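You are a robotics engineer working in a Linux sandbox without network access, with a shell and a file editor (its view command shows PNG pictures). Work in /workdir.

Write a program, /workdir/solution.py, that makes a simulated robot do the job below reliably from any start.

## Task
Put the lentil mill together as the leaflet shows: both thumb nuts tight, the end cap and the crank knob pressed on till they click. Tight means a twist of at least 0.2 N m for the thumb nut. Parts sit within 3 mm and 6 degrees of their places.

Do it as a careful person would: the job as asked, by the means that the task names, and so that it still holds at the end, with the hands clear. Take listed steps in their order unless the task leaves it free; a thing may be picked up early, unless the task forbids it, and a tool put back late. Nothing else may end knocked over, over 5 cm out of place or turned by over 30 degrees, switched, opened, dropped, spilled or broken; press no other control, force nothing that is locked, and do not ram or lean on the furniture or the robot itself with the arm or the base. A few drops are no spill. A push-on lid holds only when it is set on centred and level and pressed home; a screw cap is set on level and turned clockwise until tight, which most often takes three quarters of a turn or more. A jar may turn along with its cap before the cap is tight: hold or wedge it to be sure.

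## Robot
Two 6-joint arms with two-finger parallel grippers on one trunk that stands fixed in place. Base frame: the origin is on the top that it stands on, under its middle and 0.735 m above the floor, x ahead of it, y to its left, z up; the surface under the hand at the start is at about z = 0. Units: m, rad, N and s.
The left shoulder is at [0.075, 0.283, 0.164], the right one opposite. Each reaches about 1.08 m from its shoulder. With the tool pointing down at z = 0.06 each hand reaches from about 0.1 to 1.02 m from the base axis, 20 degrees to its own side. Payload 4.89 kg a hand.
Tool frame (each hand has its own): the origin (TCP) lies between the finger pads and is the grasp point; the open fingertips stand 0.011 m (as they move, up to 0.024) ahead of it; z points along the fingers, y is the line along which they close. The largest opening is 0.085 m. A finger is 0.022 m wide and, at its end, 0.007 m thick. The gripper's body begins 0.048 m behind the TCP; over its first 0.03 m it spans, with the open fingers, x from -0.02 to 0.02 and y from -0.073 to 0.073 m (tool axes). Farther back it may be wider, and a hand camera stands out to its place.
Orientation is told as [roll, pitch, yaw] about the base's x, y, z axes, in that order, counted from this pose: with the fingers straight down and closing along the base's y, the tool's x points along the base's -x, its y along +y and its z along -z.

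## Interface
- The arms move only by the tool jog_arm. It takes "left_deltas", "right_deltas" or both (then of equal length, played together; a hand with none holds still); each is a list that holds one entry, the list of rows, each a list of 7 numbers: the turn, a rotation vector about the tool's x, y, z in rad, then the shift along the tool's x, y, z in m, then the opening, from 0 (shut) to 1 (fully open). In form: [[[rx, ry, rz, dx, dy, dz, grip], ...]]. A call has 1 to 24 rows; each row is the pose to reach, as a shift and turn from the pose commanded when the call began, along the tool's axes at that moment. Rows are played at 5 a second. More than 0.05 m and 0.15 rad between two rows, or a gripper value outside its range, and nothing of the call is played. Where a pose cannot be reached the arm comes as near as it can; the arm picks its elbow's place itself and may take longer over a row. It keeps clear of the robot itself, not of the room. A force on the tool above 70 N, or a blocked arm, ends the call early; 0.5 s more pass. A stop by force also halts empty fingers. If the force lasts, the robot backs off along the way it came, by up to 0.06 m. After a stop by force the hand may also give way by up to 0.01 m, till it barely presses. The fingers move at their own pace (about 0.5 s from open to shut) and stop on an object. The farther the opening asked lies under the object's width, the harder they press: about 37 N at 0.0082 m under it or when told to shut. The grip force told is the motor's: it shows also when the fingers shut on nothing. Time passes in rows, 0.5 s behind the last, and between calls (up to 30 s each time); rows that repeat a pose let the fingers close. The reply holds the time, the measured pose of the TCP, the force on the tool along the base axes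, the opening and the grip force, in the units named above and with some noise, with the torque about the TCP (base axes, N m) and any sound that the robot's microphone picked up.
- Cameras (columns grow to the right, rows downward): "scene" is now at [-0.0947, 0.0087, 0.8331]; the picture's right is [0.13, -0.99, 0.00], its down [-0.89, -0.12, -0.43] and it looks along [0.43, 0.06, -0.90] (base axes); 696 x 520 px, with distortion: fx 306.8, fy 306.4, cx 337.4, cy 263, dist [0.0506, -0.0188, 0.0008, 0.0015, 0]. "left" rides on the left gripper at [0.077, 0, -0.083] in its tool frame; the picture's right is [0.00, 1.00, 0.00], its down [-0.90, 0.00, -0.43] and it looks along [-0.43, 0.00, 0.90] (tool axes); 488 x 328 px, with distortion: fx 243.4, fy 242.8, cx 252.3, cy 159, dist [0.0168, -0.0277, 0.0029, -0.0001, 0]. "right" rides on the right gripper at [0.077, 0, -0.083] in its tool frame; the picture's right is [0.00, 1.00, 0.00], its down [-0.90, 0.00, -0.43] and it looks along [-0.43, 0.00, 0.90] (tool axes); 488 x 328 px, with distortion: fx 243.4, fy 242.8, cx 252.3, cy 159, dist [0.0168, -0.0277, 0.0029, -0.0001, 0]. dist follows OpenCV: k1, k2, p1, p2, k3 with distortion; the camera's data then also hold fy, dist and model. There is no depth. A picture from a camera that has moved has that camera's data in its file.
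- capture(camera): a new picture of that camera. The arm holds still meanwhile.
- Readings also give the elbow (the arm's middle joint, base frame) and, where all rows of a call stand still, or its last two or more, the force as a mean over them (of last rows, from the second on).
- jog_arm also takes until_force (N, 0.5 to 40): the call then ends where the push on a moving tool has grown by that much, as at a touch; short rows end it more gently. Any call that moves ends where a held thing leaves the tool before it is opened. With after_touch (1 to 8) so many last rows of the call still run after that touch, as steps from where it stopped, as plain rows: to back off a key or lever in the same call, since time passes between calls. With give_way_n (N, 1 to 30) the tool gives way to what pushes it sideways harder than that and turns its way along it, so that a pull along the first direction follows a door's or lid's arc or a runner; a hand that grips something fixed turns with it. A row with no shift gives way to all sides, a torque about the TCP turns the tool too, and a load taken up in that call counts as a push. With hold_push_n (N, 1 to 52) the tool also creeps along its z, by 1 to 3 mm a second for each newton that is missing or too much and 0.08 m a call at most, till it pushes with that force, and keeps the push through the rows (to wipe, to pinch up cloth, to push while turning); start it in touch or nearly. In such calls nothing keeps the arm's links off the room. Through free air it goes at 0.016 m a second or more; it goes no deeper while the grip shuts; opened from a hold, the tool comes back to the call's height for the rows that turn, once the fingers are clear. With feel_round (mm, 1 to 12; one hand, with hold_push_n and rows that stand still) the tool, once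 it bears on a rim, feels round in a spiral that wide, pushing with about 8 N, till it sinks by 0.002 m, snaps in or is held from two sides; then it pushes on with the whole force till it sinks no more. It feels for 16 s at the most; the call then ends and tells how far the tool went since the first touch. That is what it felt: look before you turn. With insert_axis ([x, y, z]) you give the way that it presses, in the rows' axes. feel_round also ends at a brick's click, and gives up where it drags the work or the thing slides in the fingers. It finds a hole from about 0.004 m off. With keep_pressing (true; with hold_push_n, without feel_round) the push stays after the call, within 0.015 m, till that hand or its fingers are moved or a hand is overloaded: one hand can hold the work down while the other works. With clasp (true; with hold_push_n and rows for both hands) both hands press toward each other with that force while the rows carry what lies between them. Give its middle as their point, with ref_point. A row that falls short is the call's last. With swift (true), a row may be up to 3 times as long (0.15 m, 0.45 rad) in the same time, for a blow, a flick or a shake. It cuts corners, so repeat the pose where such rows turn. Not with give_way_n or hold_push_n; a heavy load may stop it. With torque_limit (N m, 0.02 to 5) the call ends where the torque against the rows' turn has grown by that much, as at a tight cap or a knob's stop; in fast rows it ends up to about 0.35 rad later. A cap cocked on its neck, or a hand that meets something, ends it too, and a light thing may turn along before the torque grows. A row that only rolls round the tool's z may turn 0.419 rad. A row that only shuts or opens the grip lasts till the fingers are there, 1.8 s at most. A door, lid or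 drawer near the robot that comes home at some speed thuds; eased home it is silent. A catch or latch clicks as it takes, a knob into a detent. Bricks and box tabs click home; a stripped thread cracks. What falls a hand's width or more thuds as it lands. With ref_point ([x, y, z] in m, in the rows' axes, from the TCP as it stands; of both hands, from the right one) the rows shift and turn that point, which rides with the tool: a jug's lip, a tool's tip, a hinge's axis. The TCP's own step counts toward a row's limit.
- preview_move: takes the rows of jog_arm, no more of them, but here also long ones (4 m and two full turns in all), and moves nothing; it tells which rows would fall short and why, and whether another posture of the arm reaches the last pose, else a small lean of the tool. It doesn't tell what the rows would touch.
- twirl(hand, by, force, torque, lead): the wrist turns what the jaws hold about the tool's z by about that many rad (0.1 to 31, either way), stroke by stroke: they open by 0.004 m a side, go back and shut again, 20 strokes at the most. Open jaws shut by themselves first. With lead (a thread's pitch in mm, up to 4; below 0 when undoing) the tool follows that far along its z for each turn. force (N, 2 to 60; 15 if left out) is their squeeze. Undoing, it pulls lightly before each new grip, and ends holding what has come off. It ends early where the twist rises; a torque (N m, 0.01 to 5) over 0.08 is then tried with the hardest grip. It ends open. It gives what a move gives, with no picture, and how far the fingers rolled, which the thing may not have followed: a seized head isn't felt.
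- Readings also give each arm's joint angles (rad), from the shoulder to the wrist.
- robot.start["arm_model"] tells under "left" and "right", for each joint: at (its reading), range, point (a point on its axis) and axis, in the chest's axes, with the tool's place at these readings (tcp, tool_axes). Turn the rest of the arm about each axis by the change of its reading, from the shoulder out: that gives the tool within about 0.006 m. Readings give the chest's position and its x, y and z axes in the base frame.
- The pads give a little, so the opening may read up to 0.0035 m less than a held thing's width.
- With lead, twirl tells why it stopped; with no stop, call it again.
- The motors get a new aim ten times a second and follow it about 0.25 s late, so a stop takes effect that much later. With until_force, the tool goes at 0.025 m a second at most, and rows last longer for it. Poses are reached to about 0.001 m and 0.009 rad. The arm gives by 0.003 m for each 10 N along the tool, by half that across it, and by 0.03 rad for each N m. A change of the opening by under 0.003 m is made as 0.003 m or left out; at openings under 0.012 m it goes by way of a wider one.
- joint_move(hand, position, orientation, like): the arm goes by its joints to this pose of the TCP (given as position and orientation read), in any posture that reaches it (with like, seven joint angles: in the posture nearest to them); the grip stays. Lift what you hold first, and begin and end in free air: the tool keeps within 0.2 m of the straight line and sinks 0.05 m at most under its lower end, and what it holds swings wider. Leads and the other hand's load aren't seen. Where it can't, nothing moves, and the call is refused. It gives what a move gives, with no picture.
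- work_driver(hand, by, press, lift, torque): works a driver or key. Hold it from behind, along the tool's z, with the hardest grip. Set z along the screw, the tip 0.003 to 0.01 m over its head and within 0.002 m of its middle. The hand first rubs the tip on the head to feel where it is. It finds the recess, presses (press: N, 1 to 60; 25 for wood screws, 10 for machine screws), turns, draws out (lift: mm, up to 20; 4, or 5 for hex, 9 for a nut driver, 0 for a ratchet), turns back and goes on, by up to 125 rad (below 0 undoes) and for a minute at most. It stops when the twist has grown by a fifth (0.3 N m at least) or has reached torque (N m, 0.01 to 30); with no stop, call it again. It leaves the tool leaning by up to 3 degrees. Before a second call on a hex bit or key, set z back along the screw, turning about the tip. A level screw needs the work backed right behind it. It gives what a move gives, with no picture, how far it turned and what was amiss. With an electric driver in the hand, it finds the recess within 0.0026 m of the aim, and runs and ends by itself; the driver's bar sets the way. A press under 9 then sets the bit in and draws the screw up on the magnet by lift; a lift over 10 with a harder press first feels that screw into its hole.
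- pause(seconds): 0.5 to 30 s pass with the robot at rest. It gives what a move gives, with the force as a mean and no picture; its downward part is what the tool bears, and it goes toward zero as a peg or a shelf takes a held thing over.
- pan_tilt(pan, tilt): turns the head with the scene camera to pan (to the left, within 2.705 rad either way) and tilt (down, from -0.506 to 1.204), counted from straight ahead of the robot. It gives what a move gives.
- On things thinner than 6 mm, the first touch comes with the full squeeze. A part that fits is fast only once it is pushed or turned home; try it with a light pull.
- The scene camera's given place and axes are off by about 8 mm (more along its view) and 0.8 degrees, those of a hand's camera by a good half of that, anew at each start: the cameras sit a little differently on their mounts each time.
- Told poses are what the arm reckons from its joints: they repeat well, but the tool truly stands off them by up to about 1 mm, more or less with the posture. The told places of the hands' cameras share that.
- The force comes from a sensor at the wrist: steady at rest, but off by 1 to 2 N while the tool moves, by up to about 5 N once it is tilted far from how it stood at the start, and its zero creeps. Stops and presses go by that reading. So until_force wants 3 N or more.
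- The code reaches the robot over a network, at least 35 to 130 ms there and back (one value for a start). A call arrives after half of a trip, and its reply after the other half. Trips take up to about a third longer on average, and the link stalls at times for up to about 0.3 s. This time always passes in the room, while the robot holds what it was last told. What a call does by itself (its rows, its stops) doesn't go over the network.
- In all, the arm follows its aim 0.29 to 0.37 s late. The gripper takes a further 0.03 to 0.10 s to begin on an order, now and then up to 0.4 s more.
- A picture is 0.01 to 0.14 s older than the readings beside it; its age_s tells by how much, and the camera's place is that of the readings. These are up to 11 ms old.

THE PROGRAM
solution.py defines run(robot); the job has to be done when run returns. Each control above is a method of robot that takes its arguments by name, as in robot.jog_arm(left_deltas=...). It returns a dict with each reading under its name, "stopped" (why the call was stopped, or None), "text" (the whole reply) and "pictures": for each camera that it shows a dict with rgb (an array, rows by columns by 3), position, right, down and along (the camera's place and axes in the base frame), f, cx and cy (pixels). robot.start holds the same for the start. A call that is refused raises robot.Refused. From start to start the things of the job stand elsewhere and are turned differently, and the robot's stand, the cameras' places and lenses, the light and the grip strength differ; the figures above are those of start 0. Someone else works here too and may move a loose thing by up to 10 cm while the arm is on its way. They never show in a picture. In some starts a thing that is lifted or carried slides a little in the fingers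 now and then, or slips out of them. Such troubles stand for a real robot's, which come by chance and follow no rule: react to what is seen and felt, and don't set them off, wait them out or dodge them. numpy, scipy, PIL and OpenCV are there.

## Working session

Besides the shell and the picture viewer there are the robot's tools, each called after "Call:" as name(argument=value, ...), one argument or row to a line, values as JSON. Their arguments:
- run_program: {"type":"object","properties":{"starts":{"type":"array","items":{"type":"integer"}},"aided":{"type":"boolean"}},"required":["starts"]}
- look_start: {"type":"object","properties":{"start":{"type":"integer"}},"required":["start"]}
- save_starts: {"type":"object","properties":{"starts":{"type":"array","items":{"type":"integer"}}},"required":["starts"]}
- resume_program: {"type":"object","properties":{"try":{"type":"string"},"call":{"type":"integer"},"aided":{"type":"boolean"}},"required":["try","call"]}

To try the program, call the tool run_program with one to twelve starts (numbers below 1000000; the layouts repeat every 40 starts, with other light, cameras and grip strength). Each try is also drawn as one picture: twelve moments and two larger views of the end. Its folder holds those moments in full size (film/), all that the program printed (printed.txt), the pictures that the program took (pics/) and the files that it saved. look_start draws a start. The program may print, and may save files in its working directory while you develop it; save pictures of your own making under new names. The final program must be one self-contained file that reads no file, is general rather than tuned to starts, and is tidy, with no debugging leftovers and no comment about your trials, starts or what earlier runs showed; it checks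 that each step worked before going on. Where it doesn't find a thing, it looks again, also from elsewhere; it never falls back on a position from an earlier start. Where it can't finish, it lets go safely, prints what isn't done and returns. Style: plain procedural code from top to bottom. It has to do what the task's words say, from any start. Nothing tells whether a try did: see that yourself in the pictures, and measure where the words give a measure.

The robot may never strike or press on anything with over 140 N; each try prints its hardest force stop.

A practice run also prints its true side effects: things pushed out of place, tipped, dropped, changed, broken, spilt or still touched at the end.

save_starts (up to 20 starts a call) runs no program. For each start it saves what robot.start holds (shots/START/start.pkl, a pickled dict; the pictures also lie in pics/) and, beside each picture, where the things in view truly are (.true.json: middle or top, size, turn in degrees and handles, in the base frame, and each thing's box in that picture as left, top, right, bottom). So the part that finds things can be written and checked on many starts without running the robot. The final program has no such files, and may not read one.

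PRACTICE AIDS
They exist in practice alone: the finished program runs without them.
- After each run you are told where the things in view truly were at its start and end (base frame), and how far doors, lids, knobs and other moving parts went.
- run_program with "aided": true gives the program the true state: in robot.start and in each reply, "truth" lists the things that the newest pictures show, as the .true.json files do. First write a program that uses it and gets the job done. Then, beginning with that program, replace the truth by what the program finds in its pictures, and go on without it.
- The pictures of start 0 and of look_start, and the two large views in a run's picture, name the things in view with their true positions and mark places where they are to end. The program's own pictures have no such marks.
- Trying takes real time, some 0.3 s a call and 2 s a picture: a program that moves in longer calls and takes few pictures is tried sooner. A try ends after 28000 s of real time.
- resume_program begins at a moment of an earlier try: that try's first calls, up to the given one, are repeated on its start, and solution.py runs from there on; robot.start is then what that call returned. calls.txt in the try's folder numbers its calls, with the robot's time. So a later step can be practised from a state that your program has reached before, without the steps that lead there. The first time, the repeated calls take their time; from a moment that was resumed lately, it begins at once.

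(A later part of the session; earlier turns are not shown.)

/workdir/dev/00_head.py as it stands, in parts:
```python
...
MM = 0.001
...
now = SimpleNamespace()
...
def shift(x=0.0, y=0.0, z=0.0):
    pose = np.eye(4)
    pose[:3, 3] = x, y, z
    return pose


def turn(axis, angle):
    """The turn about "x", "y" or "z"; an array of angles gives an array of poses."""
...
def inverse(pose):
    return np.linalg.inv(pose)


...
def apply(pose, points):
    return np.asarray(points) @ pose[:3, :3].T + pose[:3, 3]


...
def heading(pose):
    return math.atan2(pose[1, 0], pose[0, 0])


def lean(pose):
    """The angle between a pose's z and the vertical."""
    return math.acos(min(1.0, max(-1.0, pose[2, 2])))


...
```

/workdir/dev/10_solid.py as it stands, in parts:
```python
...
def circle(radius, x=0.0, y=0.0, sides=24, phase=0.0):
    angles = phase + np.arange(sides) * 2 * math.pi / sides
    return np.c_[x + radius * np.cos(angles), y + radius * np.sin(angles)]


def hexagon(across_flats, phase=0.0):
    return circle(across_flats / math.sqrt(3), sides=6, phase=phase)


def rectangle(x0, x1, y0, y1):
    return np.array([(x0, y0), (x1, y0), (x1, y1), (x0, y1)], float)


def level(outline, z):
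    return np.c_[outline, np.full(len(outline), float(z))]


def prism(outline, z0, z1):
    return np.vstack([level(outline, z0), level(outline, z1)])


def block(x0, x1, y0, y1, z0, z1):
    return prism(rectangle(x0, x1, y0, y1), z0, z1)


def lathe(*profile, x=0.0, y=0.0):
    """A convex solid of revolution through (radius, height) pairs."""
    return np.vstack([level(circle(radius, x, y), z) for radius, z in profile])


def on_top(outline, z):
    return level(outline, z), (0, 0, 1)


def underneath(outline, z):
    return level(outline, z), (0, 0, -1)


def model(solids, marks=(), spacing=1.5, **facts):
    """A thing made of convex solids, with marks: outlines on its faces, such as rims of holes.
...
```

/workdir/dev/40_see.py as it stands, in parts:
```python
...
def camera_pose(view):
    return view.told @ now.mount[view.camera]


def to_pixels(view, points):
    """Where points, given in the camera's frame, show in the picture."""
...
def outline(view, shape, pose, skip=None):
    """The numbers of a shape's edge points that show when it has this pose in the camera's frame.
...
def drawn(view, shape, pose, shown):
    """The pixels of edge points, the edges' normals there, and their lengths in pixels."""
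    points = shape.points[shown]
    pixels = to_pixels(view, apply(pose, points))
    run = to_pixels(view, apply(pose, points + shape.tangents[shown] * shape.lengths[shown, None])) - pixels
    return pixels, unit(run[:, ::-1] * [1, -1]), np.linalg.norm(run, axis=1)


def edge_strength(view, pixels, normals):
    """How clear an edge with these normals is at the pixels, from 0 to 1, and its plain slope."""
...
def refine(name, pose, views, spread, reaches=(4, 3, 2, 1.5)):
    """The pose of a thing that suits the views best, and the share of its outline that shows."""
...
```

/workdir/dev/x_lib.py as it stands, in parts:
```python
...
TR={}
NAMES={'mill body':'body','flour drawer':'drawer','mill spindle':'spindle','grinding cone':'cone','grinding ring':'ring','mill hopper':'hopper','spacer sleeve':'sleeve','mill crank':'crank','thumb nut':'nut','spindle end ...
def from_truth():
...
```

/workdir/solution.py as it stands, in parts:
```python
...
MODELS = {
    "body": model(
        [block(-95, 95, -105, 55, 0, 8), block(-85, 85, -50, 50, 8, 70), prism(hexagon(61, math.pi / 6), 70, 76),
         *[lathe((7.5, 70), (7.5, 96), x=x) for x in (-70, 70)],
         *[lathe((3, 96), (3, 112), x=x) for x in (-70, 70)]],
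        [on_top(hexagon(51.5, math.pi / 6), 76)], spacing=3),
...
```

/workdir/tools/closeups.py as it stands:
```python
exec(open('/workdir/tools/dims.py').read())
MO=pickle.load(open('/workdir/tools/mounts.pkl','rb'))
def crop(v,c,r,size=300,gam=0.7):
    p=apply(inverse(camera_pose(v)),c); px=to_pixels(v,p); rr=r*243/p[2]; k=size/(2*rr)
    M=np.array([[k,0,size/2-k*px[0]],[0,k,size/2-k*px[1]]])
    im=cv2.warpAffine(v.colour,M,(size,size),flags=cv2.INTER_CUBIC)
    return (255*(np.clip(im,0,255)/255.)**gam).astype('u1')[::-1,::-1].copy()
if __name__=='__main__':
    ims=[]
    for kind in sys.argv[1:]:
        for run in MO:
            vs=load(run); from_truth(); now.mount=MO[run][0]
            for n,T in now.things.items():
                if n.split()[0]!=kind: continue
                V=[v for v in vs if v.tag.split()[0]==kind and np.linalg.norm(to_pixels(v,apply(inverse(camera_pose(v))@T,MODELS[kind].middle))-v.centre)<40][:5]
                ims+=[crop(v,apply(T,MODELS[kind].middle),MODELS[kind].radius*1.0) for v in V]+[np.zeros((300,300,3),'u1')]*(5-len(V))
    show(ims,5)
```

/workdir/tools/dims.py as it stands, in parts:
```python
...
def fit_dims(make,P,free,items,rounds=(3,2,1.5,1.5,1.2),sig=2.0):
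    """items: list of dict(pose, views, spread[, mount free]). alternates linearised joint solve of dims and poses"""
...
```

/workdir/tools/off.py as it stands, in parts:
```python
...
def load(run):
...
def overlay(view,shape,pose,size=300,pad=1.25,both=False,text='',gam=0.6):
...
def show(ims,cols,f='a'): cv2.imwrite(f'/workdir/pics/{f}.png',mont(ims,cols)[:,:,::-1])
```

View /workdir/pics/b.png

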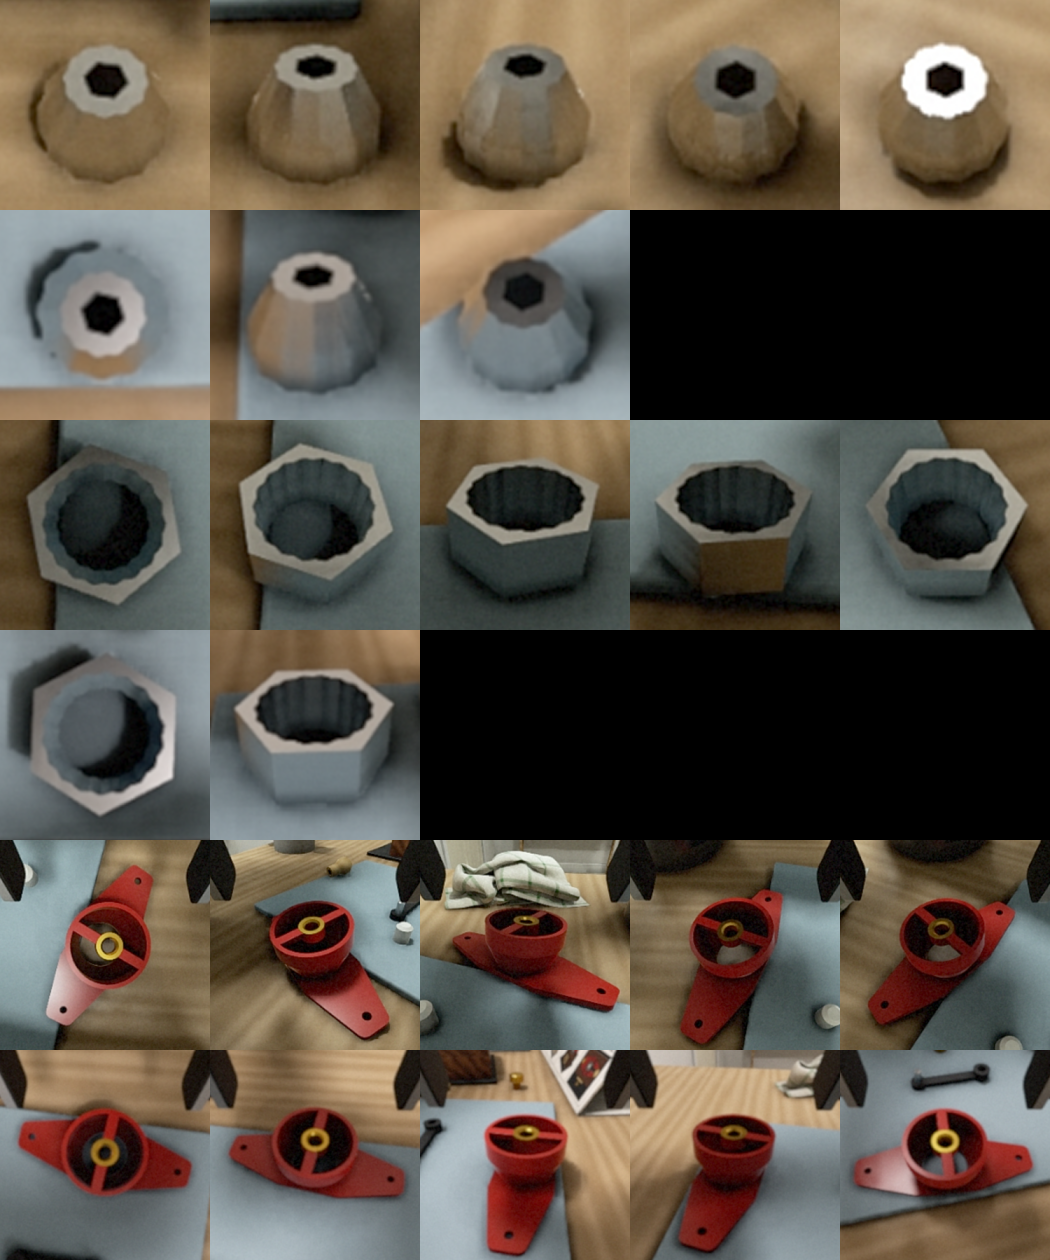

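View /workdir/pics/c.png

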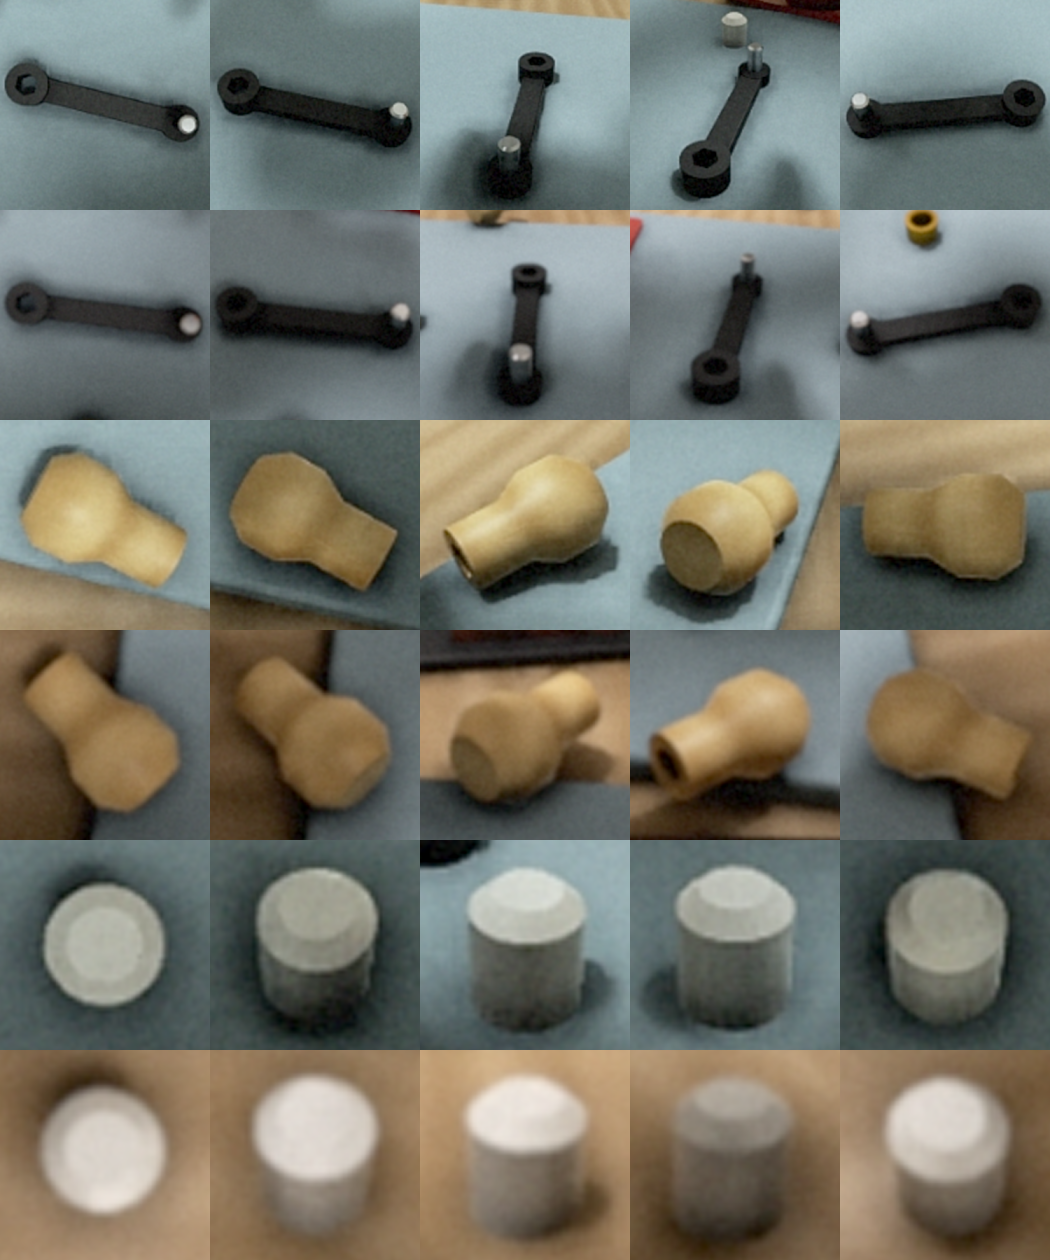

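View /workdir/pics/a.png

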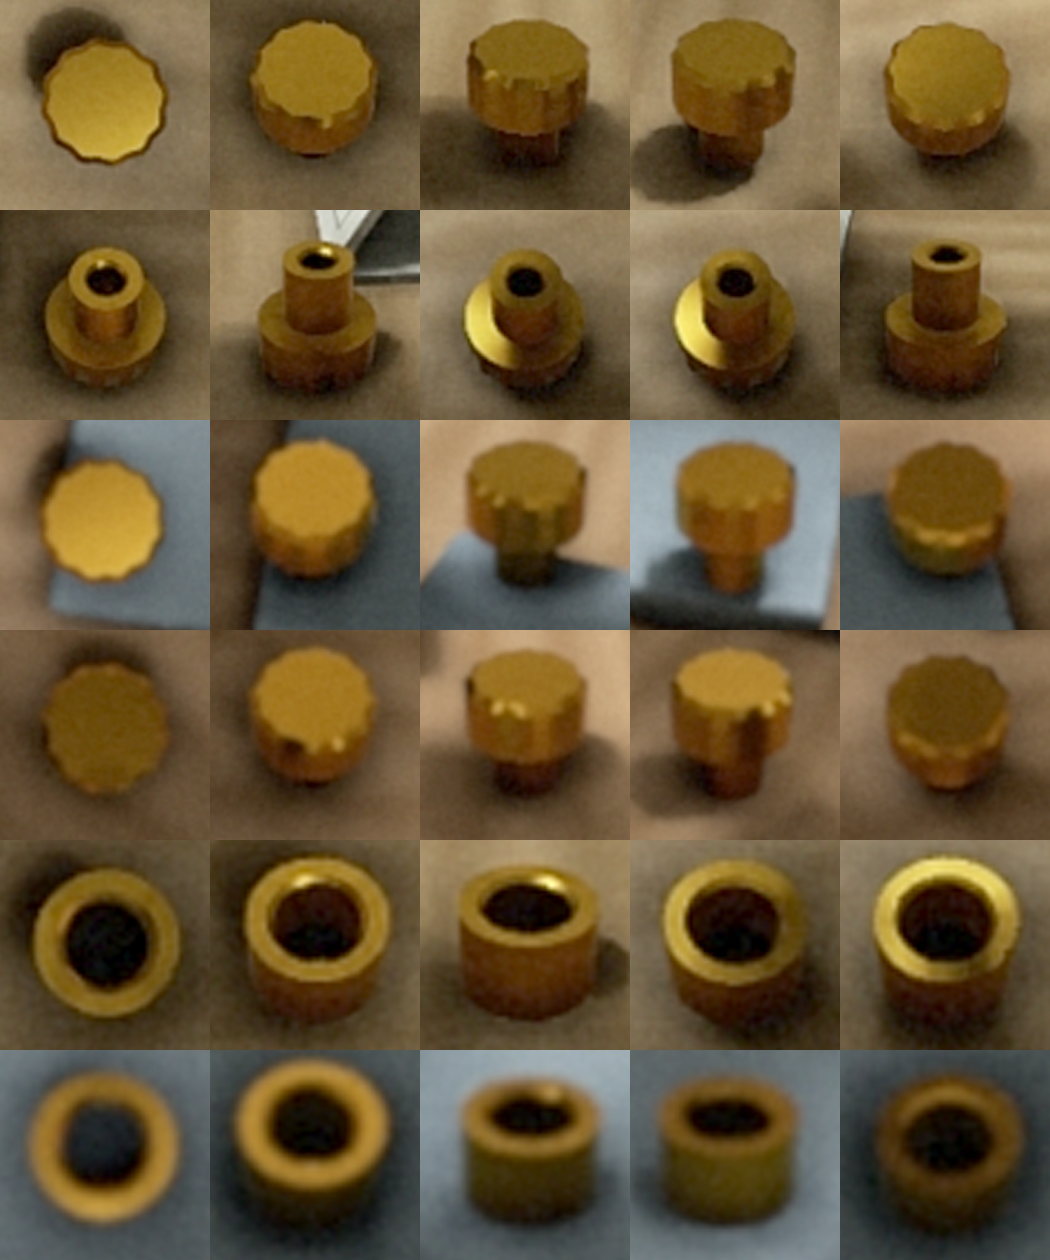

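```bash
cd /workdir && cat > tools/fitparts.py <<'EOF'
exec(open('/workdir/tools/dims.py').read())
import inspect
MO=pickle.load(open('/workdir/tools/mounts.pkl','rb'))
def along_y(s): return s[:,[0,2,1]]
def drawer(w=27,L=88,h=36,fw=30,ft=6,fh=42,wi=23,y0=4,y1=84,kr=7,k0=14,k1=26,kz=21,nr=3.5,z0=0.0):
    return model([block(-w,w,0,L,z0,h),block(-fw,fw,-ft,0,0,fh),along_y(lathe((kr-1.5,-k1),(kr,-k1+1.5),(kr,-k0-1.5),(kr-1.5,-k0),y=kz)),along_y(lathe((nr,-k0),(nr,-ft),y=kz))],[on_top(rectangle(-wi,wi,y0,y1),h)],spacing=2.5)
def spindle(hr=11,hh=15,cr=8,c1=18,af=9,z1=108,tr=4,z2=122):
    return model([lathe((hr,0),(hr,hh)),lathe((cr,hh),(cr,c1)),prism(hexagon(af),c1,z1),lathe((tr,z1),(tr,z2-1),(tr-1,z2))])
def cone(r0=16.5,z1=3.0,r1=10.3,h=23,af=9.5):
    return model([lathe((r0,0),(r0,z1),(r1,h))],[on_top(hexagon(af),h)])
def ring(af=50,h=26,r=21):
    return model([prism(hexagon(af),0,h)],[on_top(circle(r),h)])
def hopper(L=83,e=11,m=10,W=28,t=4,r0=22,z1=22,r1=31,z2=30,r2=34,h=44,ri=30.5,br=10,bi=6,bz=44,hx=71,hr=3.3,bw=3.5):
    return model([prism([(L,e),(m,W),(-m,W),(-L,e),(-L,-e),(-m,-W),(m,-W),(L,-e)],0,t),lathe((r0,t),(r1,z1),(r2,z2),(r2,h))],
        [on_top(circle(ri),h),on_top(circle(br),bz),on_top(circle(bi),bz),on_top(circle(hr,hx),t),on_top(circle(hr,-hx),t)],spacing=2.5)
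def crank(r=10,h=8,w=6,t=5,L=75,r2=8,h2=6,pr=3.2,ph=22,af=9.5,z0=0.0):
    return model([lathe((r,0),(r,h)),block(0,L,-w,w,z0,t),lathe((r2,0),(r2,h2),x=L),lathe((pr,h2),(pr,ph),x=L)],[on_top(hexagon(af),h)])
def knob(r0=8,r1=8.6,z1=16,r2=12,z2=21,r3=13.5,z3=28,r4=12.5,z4=35,r5=8,h=40,hr=4):
    return model([lathe((r0,0),(r1,z1),(r1,z1+4)),lathe((r1-1,z1-1),(r2,z2),(r3,z3),(r4,z4),(r5,h))],[underneath(circle(hr),0)])
def cap(r=8,z1=16,r1=5,h=19):
    return model([lathe((r,0),(r,z1),(r1,h))],[underneath(circle(4),0)])
def nut(r0=7,z1=14.5,r1=12.3,z2=25,r2=11.3,h=26,hr=3):
    return model([lathe((r0,0),(r0,z1)),lathe((r1,z1),(r1,z2),(r2,h))],[underneath(circle(hr),0)])
def sleeve(r=8.8,h=12,hr=5.4):
    return model([lathe((r,0),(r,h))],[on_top(circle(hr),h),underneath(circle(hr),0)])
ims=[]
DATA={run:(load(run),dict(TR)) for run in MO}
for kind in sys.argv[1:]:
    make=globals()[kind]; P={k:float(p.default) for k,p in inspect.signature(make).parameters.items()}
    shape=MODELS[kind]=make(**P); items=[]
    for run in MO:
        vs,tr=DATA[run]; now.mount=MO[run][0]; now.things={}
        for t in tr.values():
            if NAMES[t['name']]!=kind: continue
            c=np.array(t['centre']); V=[v for v in vs if v.tag.split()[0]==kind and np.linalg.norm(to_pixels(v,apply(inverse(camera_pose(v)),c))-v.centre)<40]
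            best=None
            yaws=[np.radians(t['yaw'])+k*np.pi/2 for k in range(4)] if kind in('drawer','hopper','crank') else [np.radians(t['yaw'])+k*np.pi/12 for k in range(4)] if kind in('cone','ring','spindle') else [0]
            for yaw in yaws:
                for d in (np.arange(12)*np.pi/6 if 3<t['tilt']<175 else [0]):
                    T=shift(*c)@turn('z',d)@turn('x',np.radians(t['tilt']))@turn('z',yaw-d)@shift(*-shape.middle)
                    T,s=refine(kind,T,V[:3],[.1,.1,.1,.003,.003,.003],(6,4,3))
                    if best is None or s>best[0]: best=s,T
            up=t['tilt']<1
            T=best[1]
            if up: T=shift(*T[:2,3],round(T[2,3],2))@turn('z',heading(T))
            items.append(dict(pose=T,views=V,spread=[1e-5,1e-5,.1,.003,.003,2e-4] if up else [.1,.1,.1,.003,.003,.003],mount=now.mount,t=t))
    print(kind,end=': '); shape=fit_dims(make,P,list(P),items,rounds=(4,4,3,3,2,2,1.5,1.5))
    for it in items:
        now.mount=it['mount']; T=it['pose']
        print('   d',((apply(T,shape.middle)-it['t']['centre'])*1000).round(1),'z0 %.1f'%(T[2,3]*1000),'yaw',round(np.degrees(heading(T)),1),it['t']['yaw'],'tilt',round(np.degrees(lean(T)),1),it['t']['tilt'],np.ptp(shape.corners,axis=0)*1000)
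    for it in items[:2]:
        now.mount=it['mount']; ims+=[overlay(v,shape,it['pose'],250,1.1) for v in (it['views'][1:]*3)[:3]]
show(ims,6)
EOF
time python3 tools/fitparts.py drawer spindle cone ring hopper
```

```text
drawer: w=28.05 L=88.00 h=35.72(±0.2) fw=29.78 ft=6.67 fh=41.25(±0.2) wi=23.78 y0=4.27 y1=83.72 kr=7.75 k0=14.13 k1=25.62 kz=23.76(±0.2) nr=3.98(±0.2) z0=-0.20(±0.2) | medres 0.27
   d [0.1 0.1 0.7] z0 13.5 yaw -100.7 -100.0 tilt 7.8 8 [ 59.57 113.62  41.44]
   d [-0.  -0.1  0.5] z0 11.0 yaw 88.7 89.0 tilt 0.0 0 [ 59.57 113.62  41.44]
spindle: hr=13.06 hh=14.85(±0.2) cr=7.89 c1=19.24(±0.3) af=8.94 z1=109.30(±0.2) tr=3.34 z2=122.07(±0.2) | medres 0.24
   d [ 0.1 -0.6  0.5] z0 10.5 yaw -61.7 -91.0 tilt 0.0 0 [ 26.12  26.12 122.07]
   d [0.2 0.2 0.7] z0 10.7 yaw -62.0 -90.0 tilt 0.0 0 [ 26.12  26.12 122.07]
cone: r0=16.52 z1=9.46(±0.5) r1=9.72 h=23.18 af=9.02 | medres 0.25
   d [ 0.  -0.1  0. ] z0 0.4 yaw 80.1 50.0 tilt 0.0 0 [33.04 33.04 23.18]
   d [0.1 0.2 0. ] z0 10.4 yaw 16.8 -14.0 tilt 0.0 0 [33.04 33.04 23.18]
ring: af=50.09 h=24.42 r=21.43 | medres 0.20
   d [-0.   0.5  1.3] z0 12.0 yaw 130.4 101.0 tilt 0.0 0 [57.84 50.09 24.42]
   d [0.1 0.4 0.9] z0 11.7 yaw -62.9 -93.0 tilt 0.0 0 [57.84 50.09 24.42]
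hopper: L=82.86 e=11.96 m=28.19(±0.4) W=27.96 t=5.04 r0=24.75 z1=18.48(±1.8) r1=30.50(±0.7) z2=27.90(±0.4) r2=34.12 h=43.72 ri=30.35 br=10.83 bi=6.96 bz=44.13 hx=70.99 hr=3.19 bw=3.50(±2.0) | medres 0.23
   d [-0.2  0.1  0.5] z0 7.1 yaw -29.3 -29.0 tilt 10.6 11 [165.73  68.24  43.72]
   d [ 0.8 -0.2  0.2] z0 10.3 yaw 76.9 -103.0 tilt 0.0 0 [165.73  68.24  43.72]
real	0m20.105s
user	0m16.566s
sys	0m6.287s
```

View /workdir/pics/a.png

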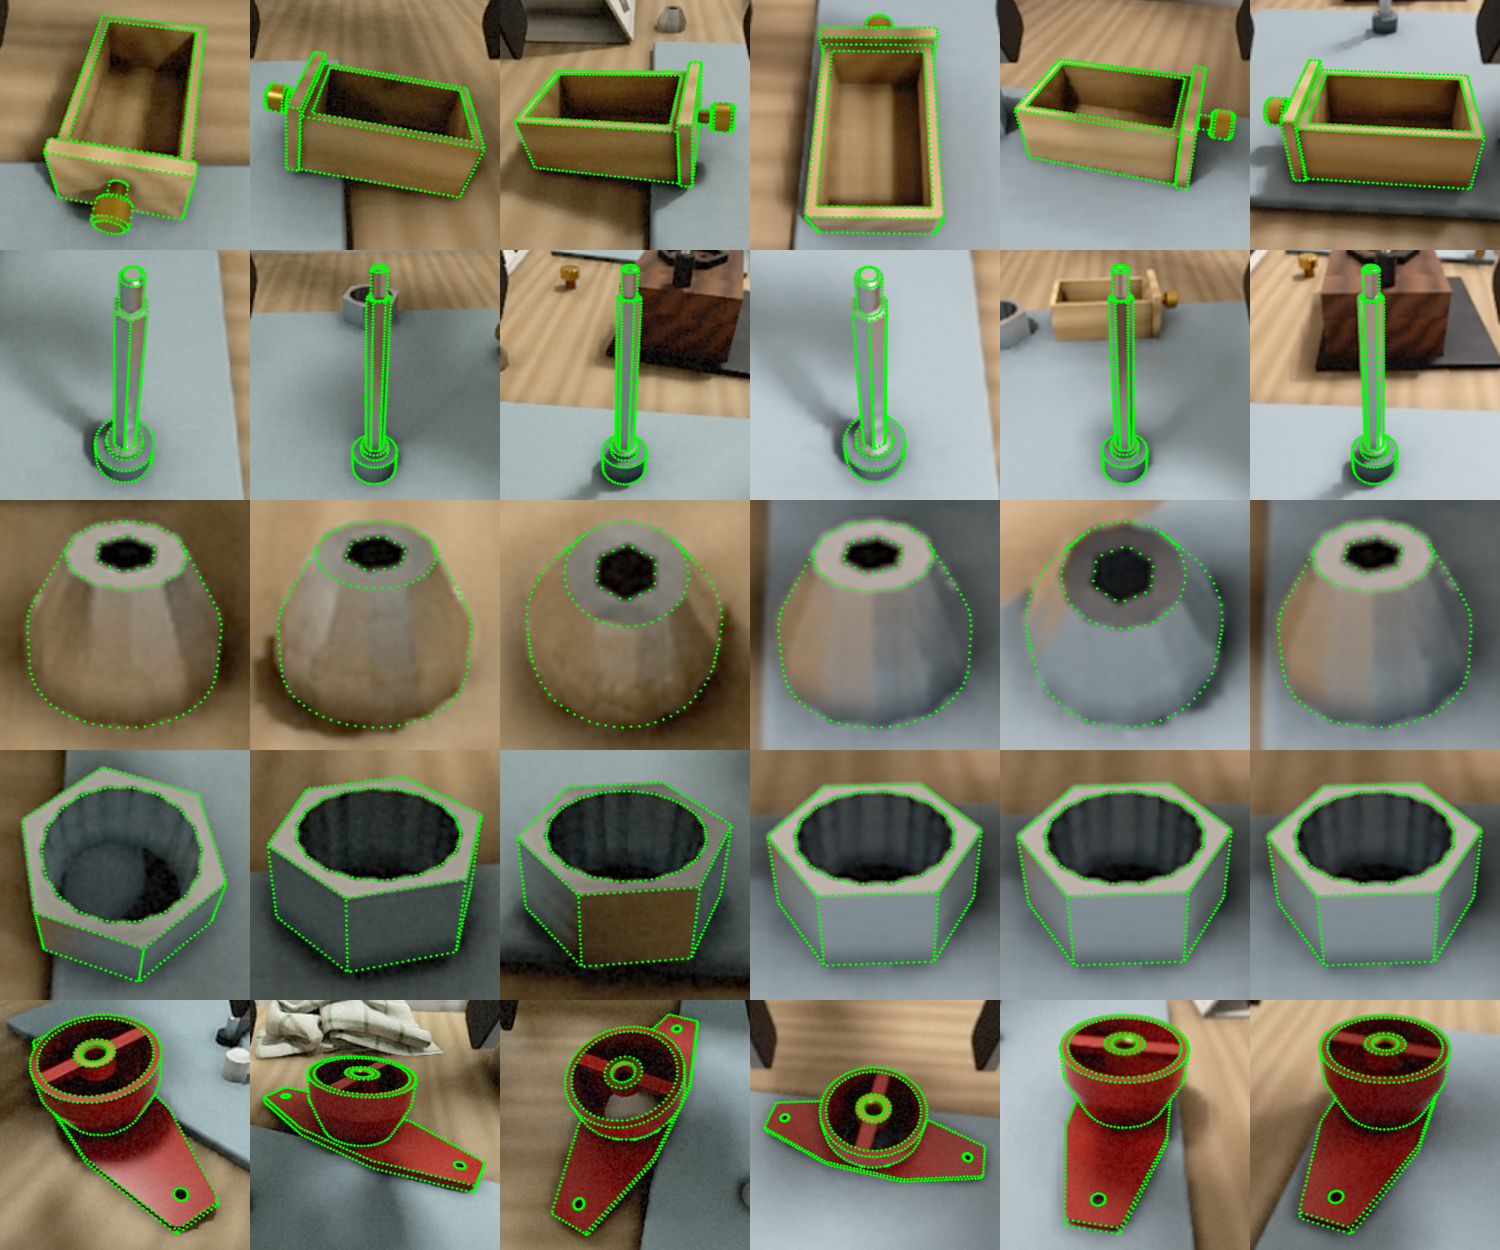

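```bash
cd /workdir && time python3 tools/fitparts.py crank knob cap nut sleeve
```

```text
crank: r=9.98 h=11.94 w=5.85 t=6.62(±0.2) L=74.87 r2=9.05 h2=7.42(±0.2) pr=3.82 ph=20.70(±0.2) af=9.53(±0.2) z0=-0.04(±0.3) | medres 0.25
   d [ 0.5  0.5 -0.1] z0 10.6 yaw -103.4 -103.0 tilt 0.0 0 [93.9  19.96 20.73]
   d [ 0.4  0.  -0.3] z0 10.4 yaw -96.9 -97.0 tilt 0.0 0 [93.9  19.96 20.73]
knob: r0=9.06 r1=9.22 z1=15.39(±0.5) r2=13.71(±0.2) z2=23.95(±0.6) r3=13.66(±0.2) z3=26.02(±2.0) r4=13.51(±0.2) z4=34.07(±0.4) r5=9.03 h=40.05 hr=8.71(±0.3) | medres 0.23
   d [0.3 0.4 0. ] z0 19.3 yaw -22.1 -117.0 tilt 79.4 79 [27.41 27.41 40.05]
   d [ 0.9  1.  -0.1] z0 23.9 yaw -46.0 17.0 tilt 89.9 90 [27.41 27.41 40.05]
cap: r=8.12 z1=16.09 r1=4.99 h=19.10(±0.2) | medres 0.30
   d [ 0.1 -0.1  0.2] z0 10.7 yaw -2.2 79.0 tilt 0.0 0 [16.24 16.24 19.1 ]
   d [0.3 0.2 0. ] z0 0.5 yaw 0.8 149.0 tilt 0.0 0 [16.24 16.24 19.1 ]
nut: r0=6.99 z1=14.48 r1=12.49 z2=23.25(±0.3) r2=10.84 h=26.60 hr=3.85 | medres 0.32
   d [0.4 0.1 0.9] z0 0.7 yaw 0.7 -7.0 tilt 0.0 0 [24.99 24.99 26.6 ]
   d [ 0.3 -0.1  0.8] z0 27.1 yaw -3.1 66.0 tilt 179.7 180 [24.99 24.99 26.6 ]
   d [0.1 0.5 0.6] z0 10.3 yaw -0.8 3.0 tilt 0.0 0 [24.99 24.99 26.6 ]
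   d [0.5 0.4 0.7] z0 0.4 yaw -1.4 100.0 tilt 0.0 0 [24.99 24.99 26.6 ]
sleeve: r=9.06 h=11.76 hr=6.05 | medres 0.28
   d [ 0.1 -0.2  0.7] z0 0.8 yaw 1.2 -49.0 tilt 0.0 0 [18.13 18.13 11.76]
   d [0.9 0.2 0.4] z0 10.5 yaw 0.1 179.0 tilt 0.0 0 [18.13 18.13 11.76]
real	0m14.232s
user	0m9.520s
sys	0m6.593s
```

View /workdir/pics/a.png

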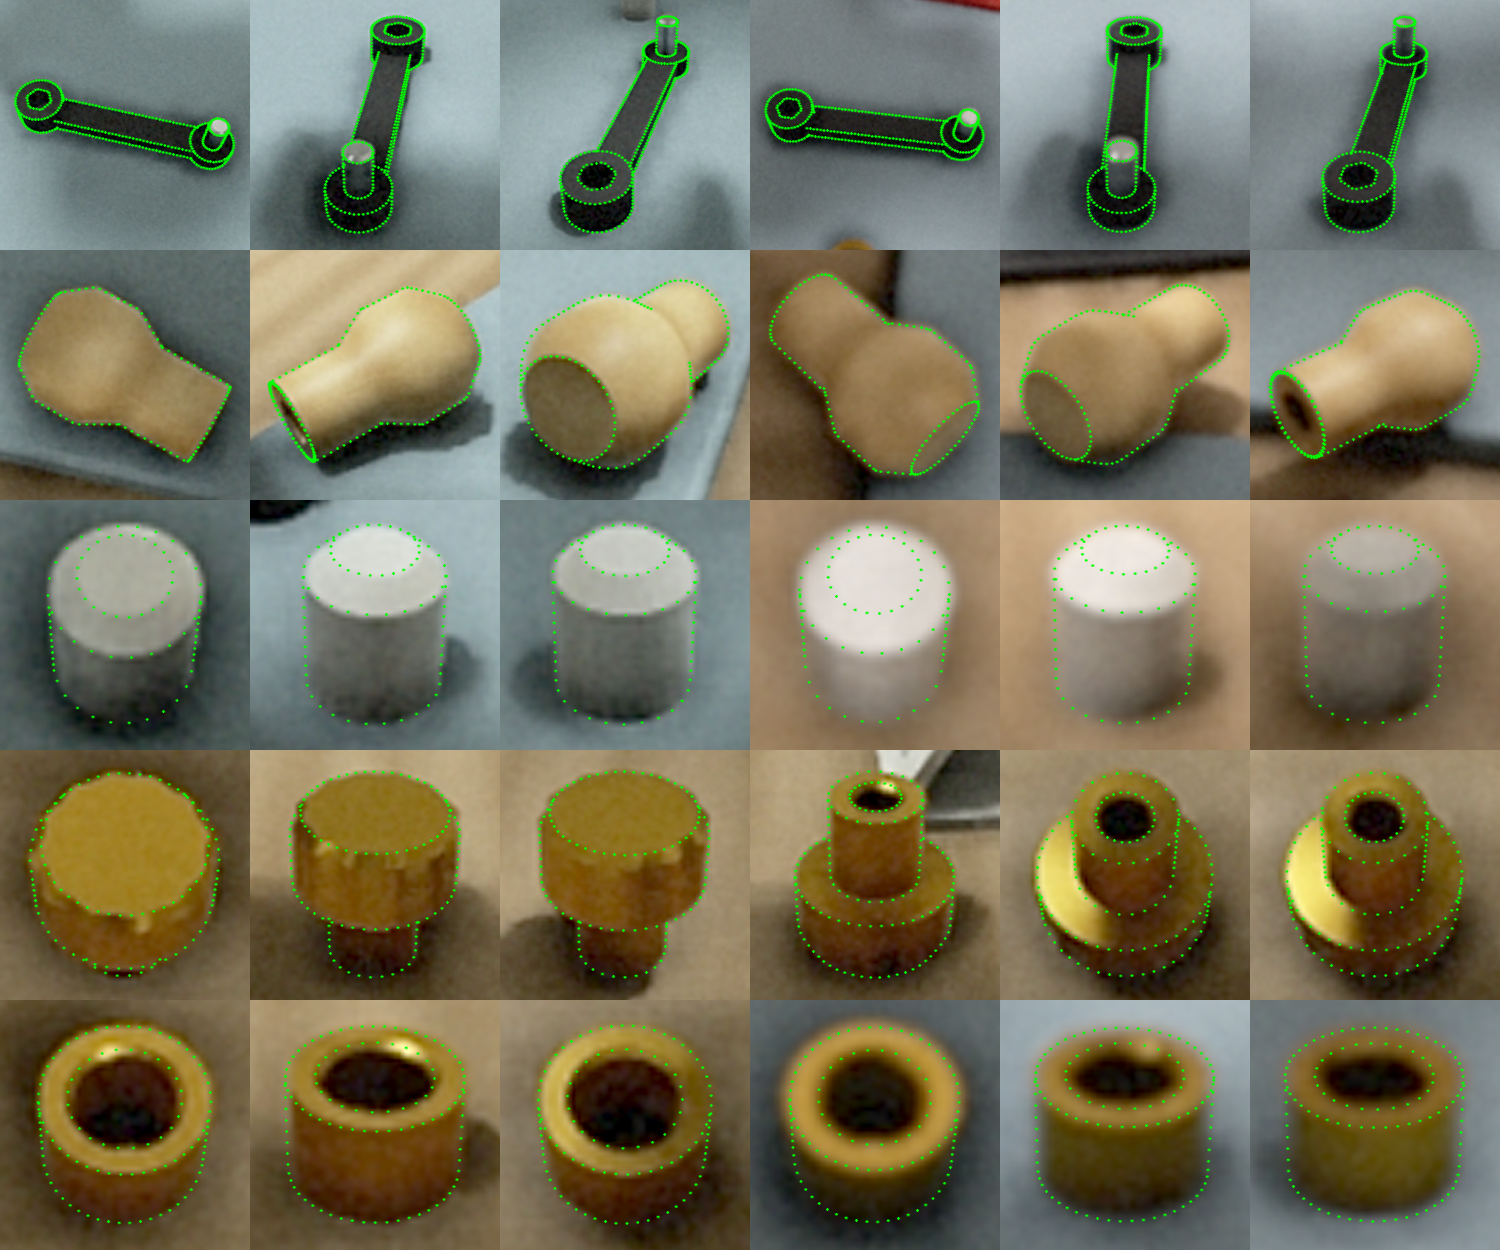

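```bash
cd /workdir
python3 - <<'EOF'
import re
s=open('/workdir/dev/10_solid.py').read()
s=s.replace('''def hexagon(across_flats, phase=0.0):
    return circle(across_flats / math.sqrt(3), sides=6, phase=phase)''','''def hexagon(across_flats):
    """A hexagon with two of its flats facing along x."""
    return circle(across_flats / math.sqrt(3), sides=6, phase=math.pi / 6)''')
s=s.replace('''def on_top(outline, z):''','''def lying(solid):
    """The solid with its y and z exchanged."""
    return solid[:, [0, 2, 1]]


def on_top(outline, z):''')
open('/workdir/dev/10_solid.py','w').write(s)
EOF
cat > dev/11_models.py <<'EOF'
def grip(width, low, high, step, half=0.0, x=0.0, y=0.0, first=0.0):
    """Where fingers can hold a part: on two sides a width apart, from height low to high.

    They may close along the part's y turned by first plus any multiple of step (degrees). Flat
    sides reach half to either side of (x, y); round ones are touched along a line.
    """
    return SimpleNamespace(width=width * MM, centre=np.array([x, y, (low + high) / 2]) * MM,
                           half=np.array([half, (high - low) / 2]) * MM,
                           turns=np.radians(np.arange(first, first + 360, step)))


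# Each frame has z up as assembled. The body's x runs from stud to stud, its y away from the slot.
# The symmetry is the number of turns about z that leave a part as it is (ROUND for any turn).
ROUND = 24
MODELS = {
    "body": model(
        [block(-95, 95, -100, 60, 0, 6), block(-85, 85, -50, 50, 6, 68.4), prism(hexagon(60), 68.4, 76.6),
         *[lathe((7.9, 68.4), (7.9, 94.3), x=x) for x in (-71, 71)],
         *[lathe((3, 94.3), (3, 111.3), x=x) for x in (-71, 71)]],
        [on_top(hexagon(50.7), 76.6), (lying(level(rectangle(-28.6, 28.6, 6, 52.6), -50)), (0, -1, 0))],
        spacing=3, symmetry=1),
    "drawer": model(
        [block(-28, 28, 0, 88, 0, 36), block(-30, 30, -6.7, 0, 0, 41.7), lying(lathe((4, -14), (4, -6.7), y=24)),
         lying(lathe((6.3, -25.6), (7.8, -24.1), (7.8, -15.6), (6.3, -14.1), y=24))],
        [on_top(rectangle(-23.8, 23.8, 4.2, 83.8), 36)], spacing=2.5, symmetry=1,
        grips=[grip(56, 4, 36, 180, half=14, y=y, first=90) for y in (19, 44)]),
    "spindle": model(
        [lathe((4, 0), (4, 15)), lathe((8, 15), (8, 19)), prism(hexagon(9), 19, 109.3),
         lathe((3.4, 109.3), (3.4, 121), (2.4, 122))], symmetry=6,
        grips=[grip(9, z - 12, z + 12, 60, half=2.5, first=30) for z in (95, 65)]),
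    "cone": model(
        [lathe((16.5, 0), (16.5, 9.4), (9.7, 23.2))], [on_top(hexagon(9.2), 23.2), underneath(hexagon(9.6), 0)],
        symmetry=6, grips=[grip(33, 0, 9.4, 15)]),
    "ring": model(
        [prism(hexagon(50), 0, 26)], [on_top(circle(21.4), 26), underneath(circle(21.4), 0)],
        spacing=2, symmetry=6, reversible=True, grips=[grip(50, 0, 26, 60, half=14, first=30)]),
    "hopper": model(
        [prism([(83, 12), (28, 28), (-28, 28), (-83, 12), (-83, -12), (-28, -28), (28, -28), (83, -12)], 0, 5),
         lathe((24.8, 5), (34, 28), (34, 44))],
        [on_top(circle(30.3), 44), on_top(circle(10.8), 44), on_top(circle(7), 44),
         on_top(circle(3.2, 71, sides=12), 5), on_top(circle(3.2, -71, sides=12), 5)],
        spacing=2.5, symmetry=2, grips=[grip(68, 28, 44, 15)]),
    "nut": model(
        [lathe((7, 0), (7, 14.5)), lathe((12.4, 14.5), (12.4, 24), (10.8, 26.5))], [underneath(circle(3.8), 0)],
        symmetry=ROUND, grips=[grip(24.6, 14.5, 24.5, 15), grip(14, 0, 12, 15)]),
    "sleeve": model(
        [lathe((9, 0), (9, 12))], [on_top(circle(5.9), 12), underneath(circle(5.9), 0)],
        symmetry=ROUND, reversible=True, grips=[grip(18, 0, 12, 15)]),
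    "crank": model(
        [lathe((10, 0), (10, 12)), block(0, 75, -5.9, 5.9, 0, 6.8), lathe((9, 0), (9, 7.4), x=75),
         lathe((3.8, 7.4), (3.8, 21), x=75)], [on_top(hexagon(9.5), 12), underneath(hexagon(9.5), 0)],
        symmetry=1, grips=[grip(20, 0, 12, 15)]),
    "knob": model(
        [lathe((9, 0), (9.2, 20)), lathe((8.2, 14.2), (13.6, 24), (13.6, 34), (9, 40))], [underneath(circle(4.2), 0)],
        symmetry=ROUND, grips=[grip(27, 24, 34, 15)]),
    "cap": model(
        [lathe((8, 0), (8, 16), (5, 19))], [underneath(circle(4), 0)], symmetry=ROUND, grips=[grip(16, 0, 16, 15)]),
    "holder": model([lathe((13, 0), (13, 15))], symmetry=ROUND),
    "board": model([block(-135, 135, -150, 150, 0, 10)], spacing=6, symmetry=2),
    "leaflet": model(
        [np.array([(x, y, z) for x in (-210, 210) for y, z in ((0, 0), (134, 265), (193, 0))], float)], spacing=6),
}

# Where each part belongs, in the body's frame.
SEATS = {
    "drawer": shift(0, -0.05, 0.006), "spindle": shift(z=0.0534), "cone": shift(z=0.0724), "ring": shift(z=0.0684),
    "hopper": shift(z=0.0944), "nut 1": shift(-0.071, 0, 0.0994), "nut 2": shift(0.071, 0, 0.0994),
    "sleeve": shift(z=0.1384), "crank": shift(z=0.1504), "knob": shift(0.075, 0, 0.1578), "cap": shift(z=0.1627),
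}


def kind_of(name):
    """Things of one kind are named by the kind and a number, as "nut 2"."""
    return name.split()[0]


def model_of(name):
    return MODELS[kind_of(name)]


EOF
cat > tools/t1.py <<'EOF'
exec(open('/workdir/tools/dims.py').read())
MO=pickle.load(open('/workdir/tools/mounts.pkl','rb'))
for run in MO:
    vs=load(run); now.mount=MO[run][0]
    t=[t for t in TR.values() if t['name']=='mill crank'][0]; V=[v for v in vs if v.tag=='crank']
    T=shift(*t['centre'])@turn('z',np.radians(t['yaw']))@shift(*-MODELS['crank'].middle); T,s=refine('crank',T,V,[.01,.01,.1,.003,.003,.002])
    MODELS['hx']=model([lathe((.1,0),(.1,1))],[on_top(hexagon(9.5),12)],spacing=0.7)
    out=[]
    for a in range(0,60,10):
        tot=0
        for v in V:
            C=inverse(camera_pose(v))@T@turn('z',np.radians(a)); sh=outline(v,MODELS['hx'],C); px,n,L=drawn(v,MODELS['hx'],C,sh)
            tot+=edge_strength(v,px[:,None],n)[1].mean()
        out.append(round(float(tot),1))
    print(run,out)
EOF
python3 tools/t1.py
```

```text
009_start2 [53.5, 51.4, 48.5, 47.3, 48.6, 51.9]
009_start20 [29.5, 29.0, 28.3, 27.8, 28.2, 29.1]
```

```bash
cd /workdir && head -5 runs/010_start14/calls.txt; tail -2 runs/010_start14/calls.txt; ls runs/010_start14; python3 - <<'EOF'
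import pickle
sh=pickle.load(open('/workdir/runs/010_start14/shots.pkl','rb'))
print(sh[1]['reading'])
EOF
cat dev/x_survey.py | sed -n 28,60p
```

```text
1 3.2 s jog_arm
2 3.3 s capture
3 6.2 s jog_arm
4 6.2 s capture
5 8.7 s jog_arm
16 25.3 s jog_arm
17 25.4 s capture
calls.txt
film
film.png
pics
printed.txt
shots.pkl
solution.py
{'stopped': None, 'clock': 6.2, 'left_position': [0.4382, 0.4517, 0.3702], 'left_orientation': [0.0, 0.0, -0.002], 'left_force': [0.0, 0.0, 0.1], 'left_torque': [0.0, 0.01, 0.0], 'left_gripper_width': 0.0851, 'left_gripper_force': 0.1, 'left_joint angles': [-0.445, -0.321, 0.0, 1.777, 1.454, 1.571, -0.447], 'left_elbow': [-0.058, 0.356, 0.5671], 'right_position': [0.4731, 0.0204, 0.2118], 'right_orientation': [-0.004, 0.445, 0.002], 'right_force': [-1.5, 1.2, -0.5], 'right_torque': [-0.11, -0.18, 0.08], 'right_gripper_width': 0.0, 'right_gripper_force': 27.9, 'right_joint angles': [0.508, 0.463, 0.0, 1.302, 1.368, 1.363, 0.464], 'right_elbow': [0.222, -0.3221, 0.544], 'chest position': [-0.0, -0.0001, 0.164], 'chest axes': [[1.0, 0.0001, 0.0], [-0.0001, 1.0, 0.0], [0.0, 0.0, 1.0]], 'head pan, tilt': [0.351, 1.084], "right joints allow a turn about the tool's z of": [2.443, -3.491], 'taken': ''}
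def run(robot):
    now.robot=robot; now.reading=dict(robot.start); now.opening={h:0.085 for h in HANDS}; now.load={h:None for h in HANDS}
    for t in robot.start['truth']:
        if 'size' in t: TR[(t['name'],tuple(t['centre']))]=t
    from_truth(); ly=now.things['leaflet'][1,3]; now.back_wall=0.76; now.left_wall=round(ly/0.05)*0.05+0.68
    t0=time.time(); tm={'jog':0,'cap':0}
    def timed(k,f):
        def g(*a,**kw):
            t=time.time(); r=f(*a,**kw); tm[k]+=time.time()-t; return r
        return g
    global jog,snap
    jog=timed('jog',jog); snap=timed('cap',snap)
    o=round(ly/0.05)*0.05
    now.opening={h:0.0 for h in HANDS}
    for h,ys in (('right',(-0.38,-0.13)),('left',(0.38,0.13))):
        for x,y in ((0.44,ys[0]),(0.44,ys[1]),(0.25,ys[1]),(0.25,ys[0])):
            if not try_view(h,(x,y+o,0),0,0,0.32,'survey'): print('no survey',h,x,y)
        if h=='right': park(h)
    print('t %.0f %.0f'%(t0%10000,time.time()-t0),{k:round(v) for k,v in tm.items()})
    pickle.dump((SH),open('shots.pkl','wb'))
```

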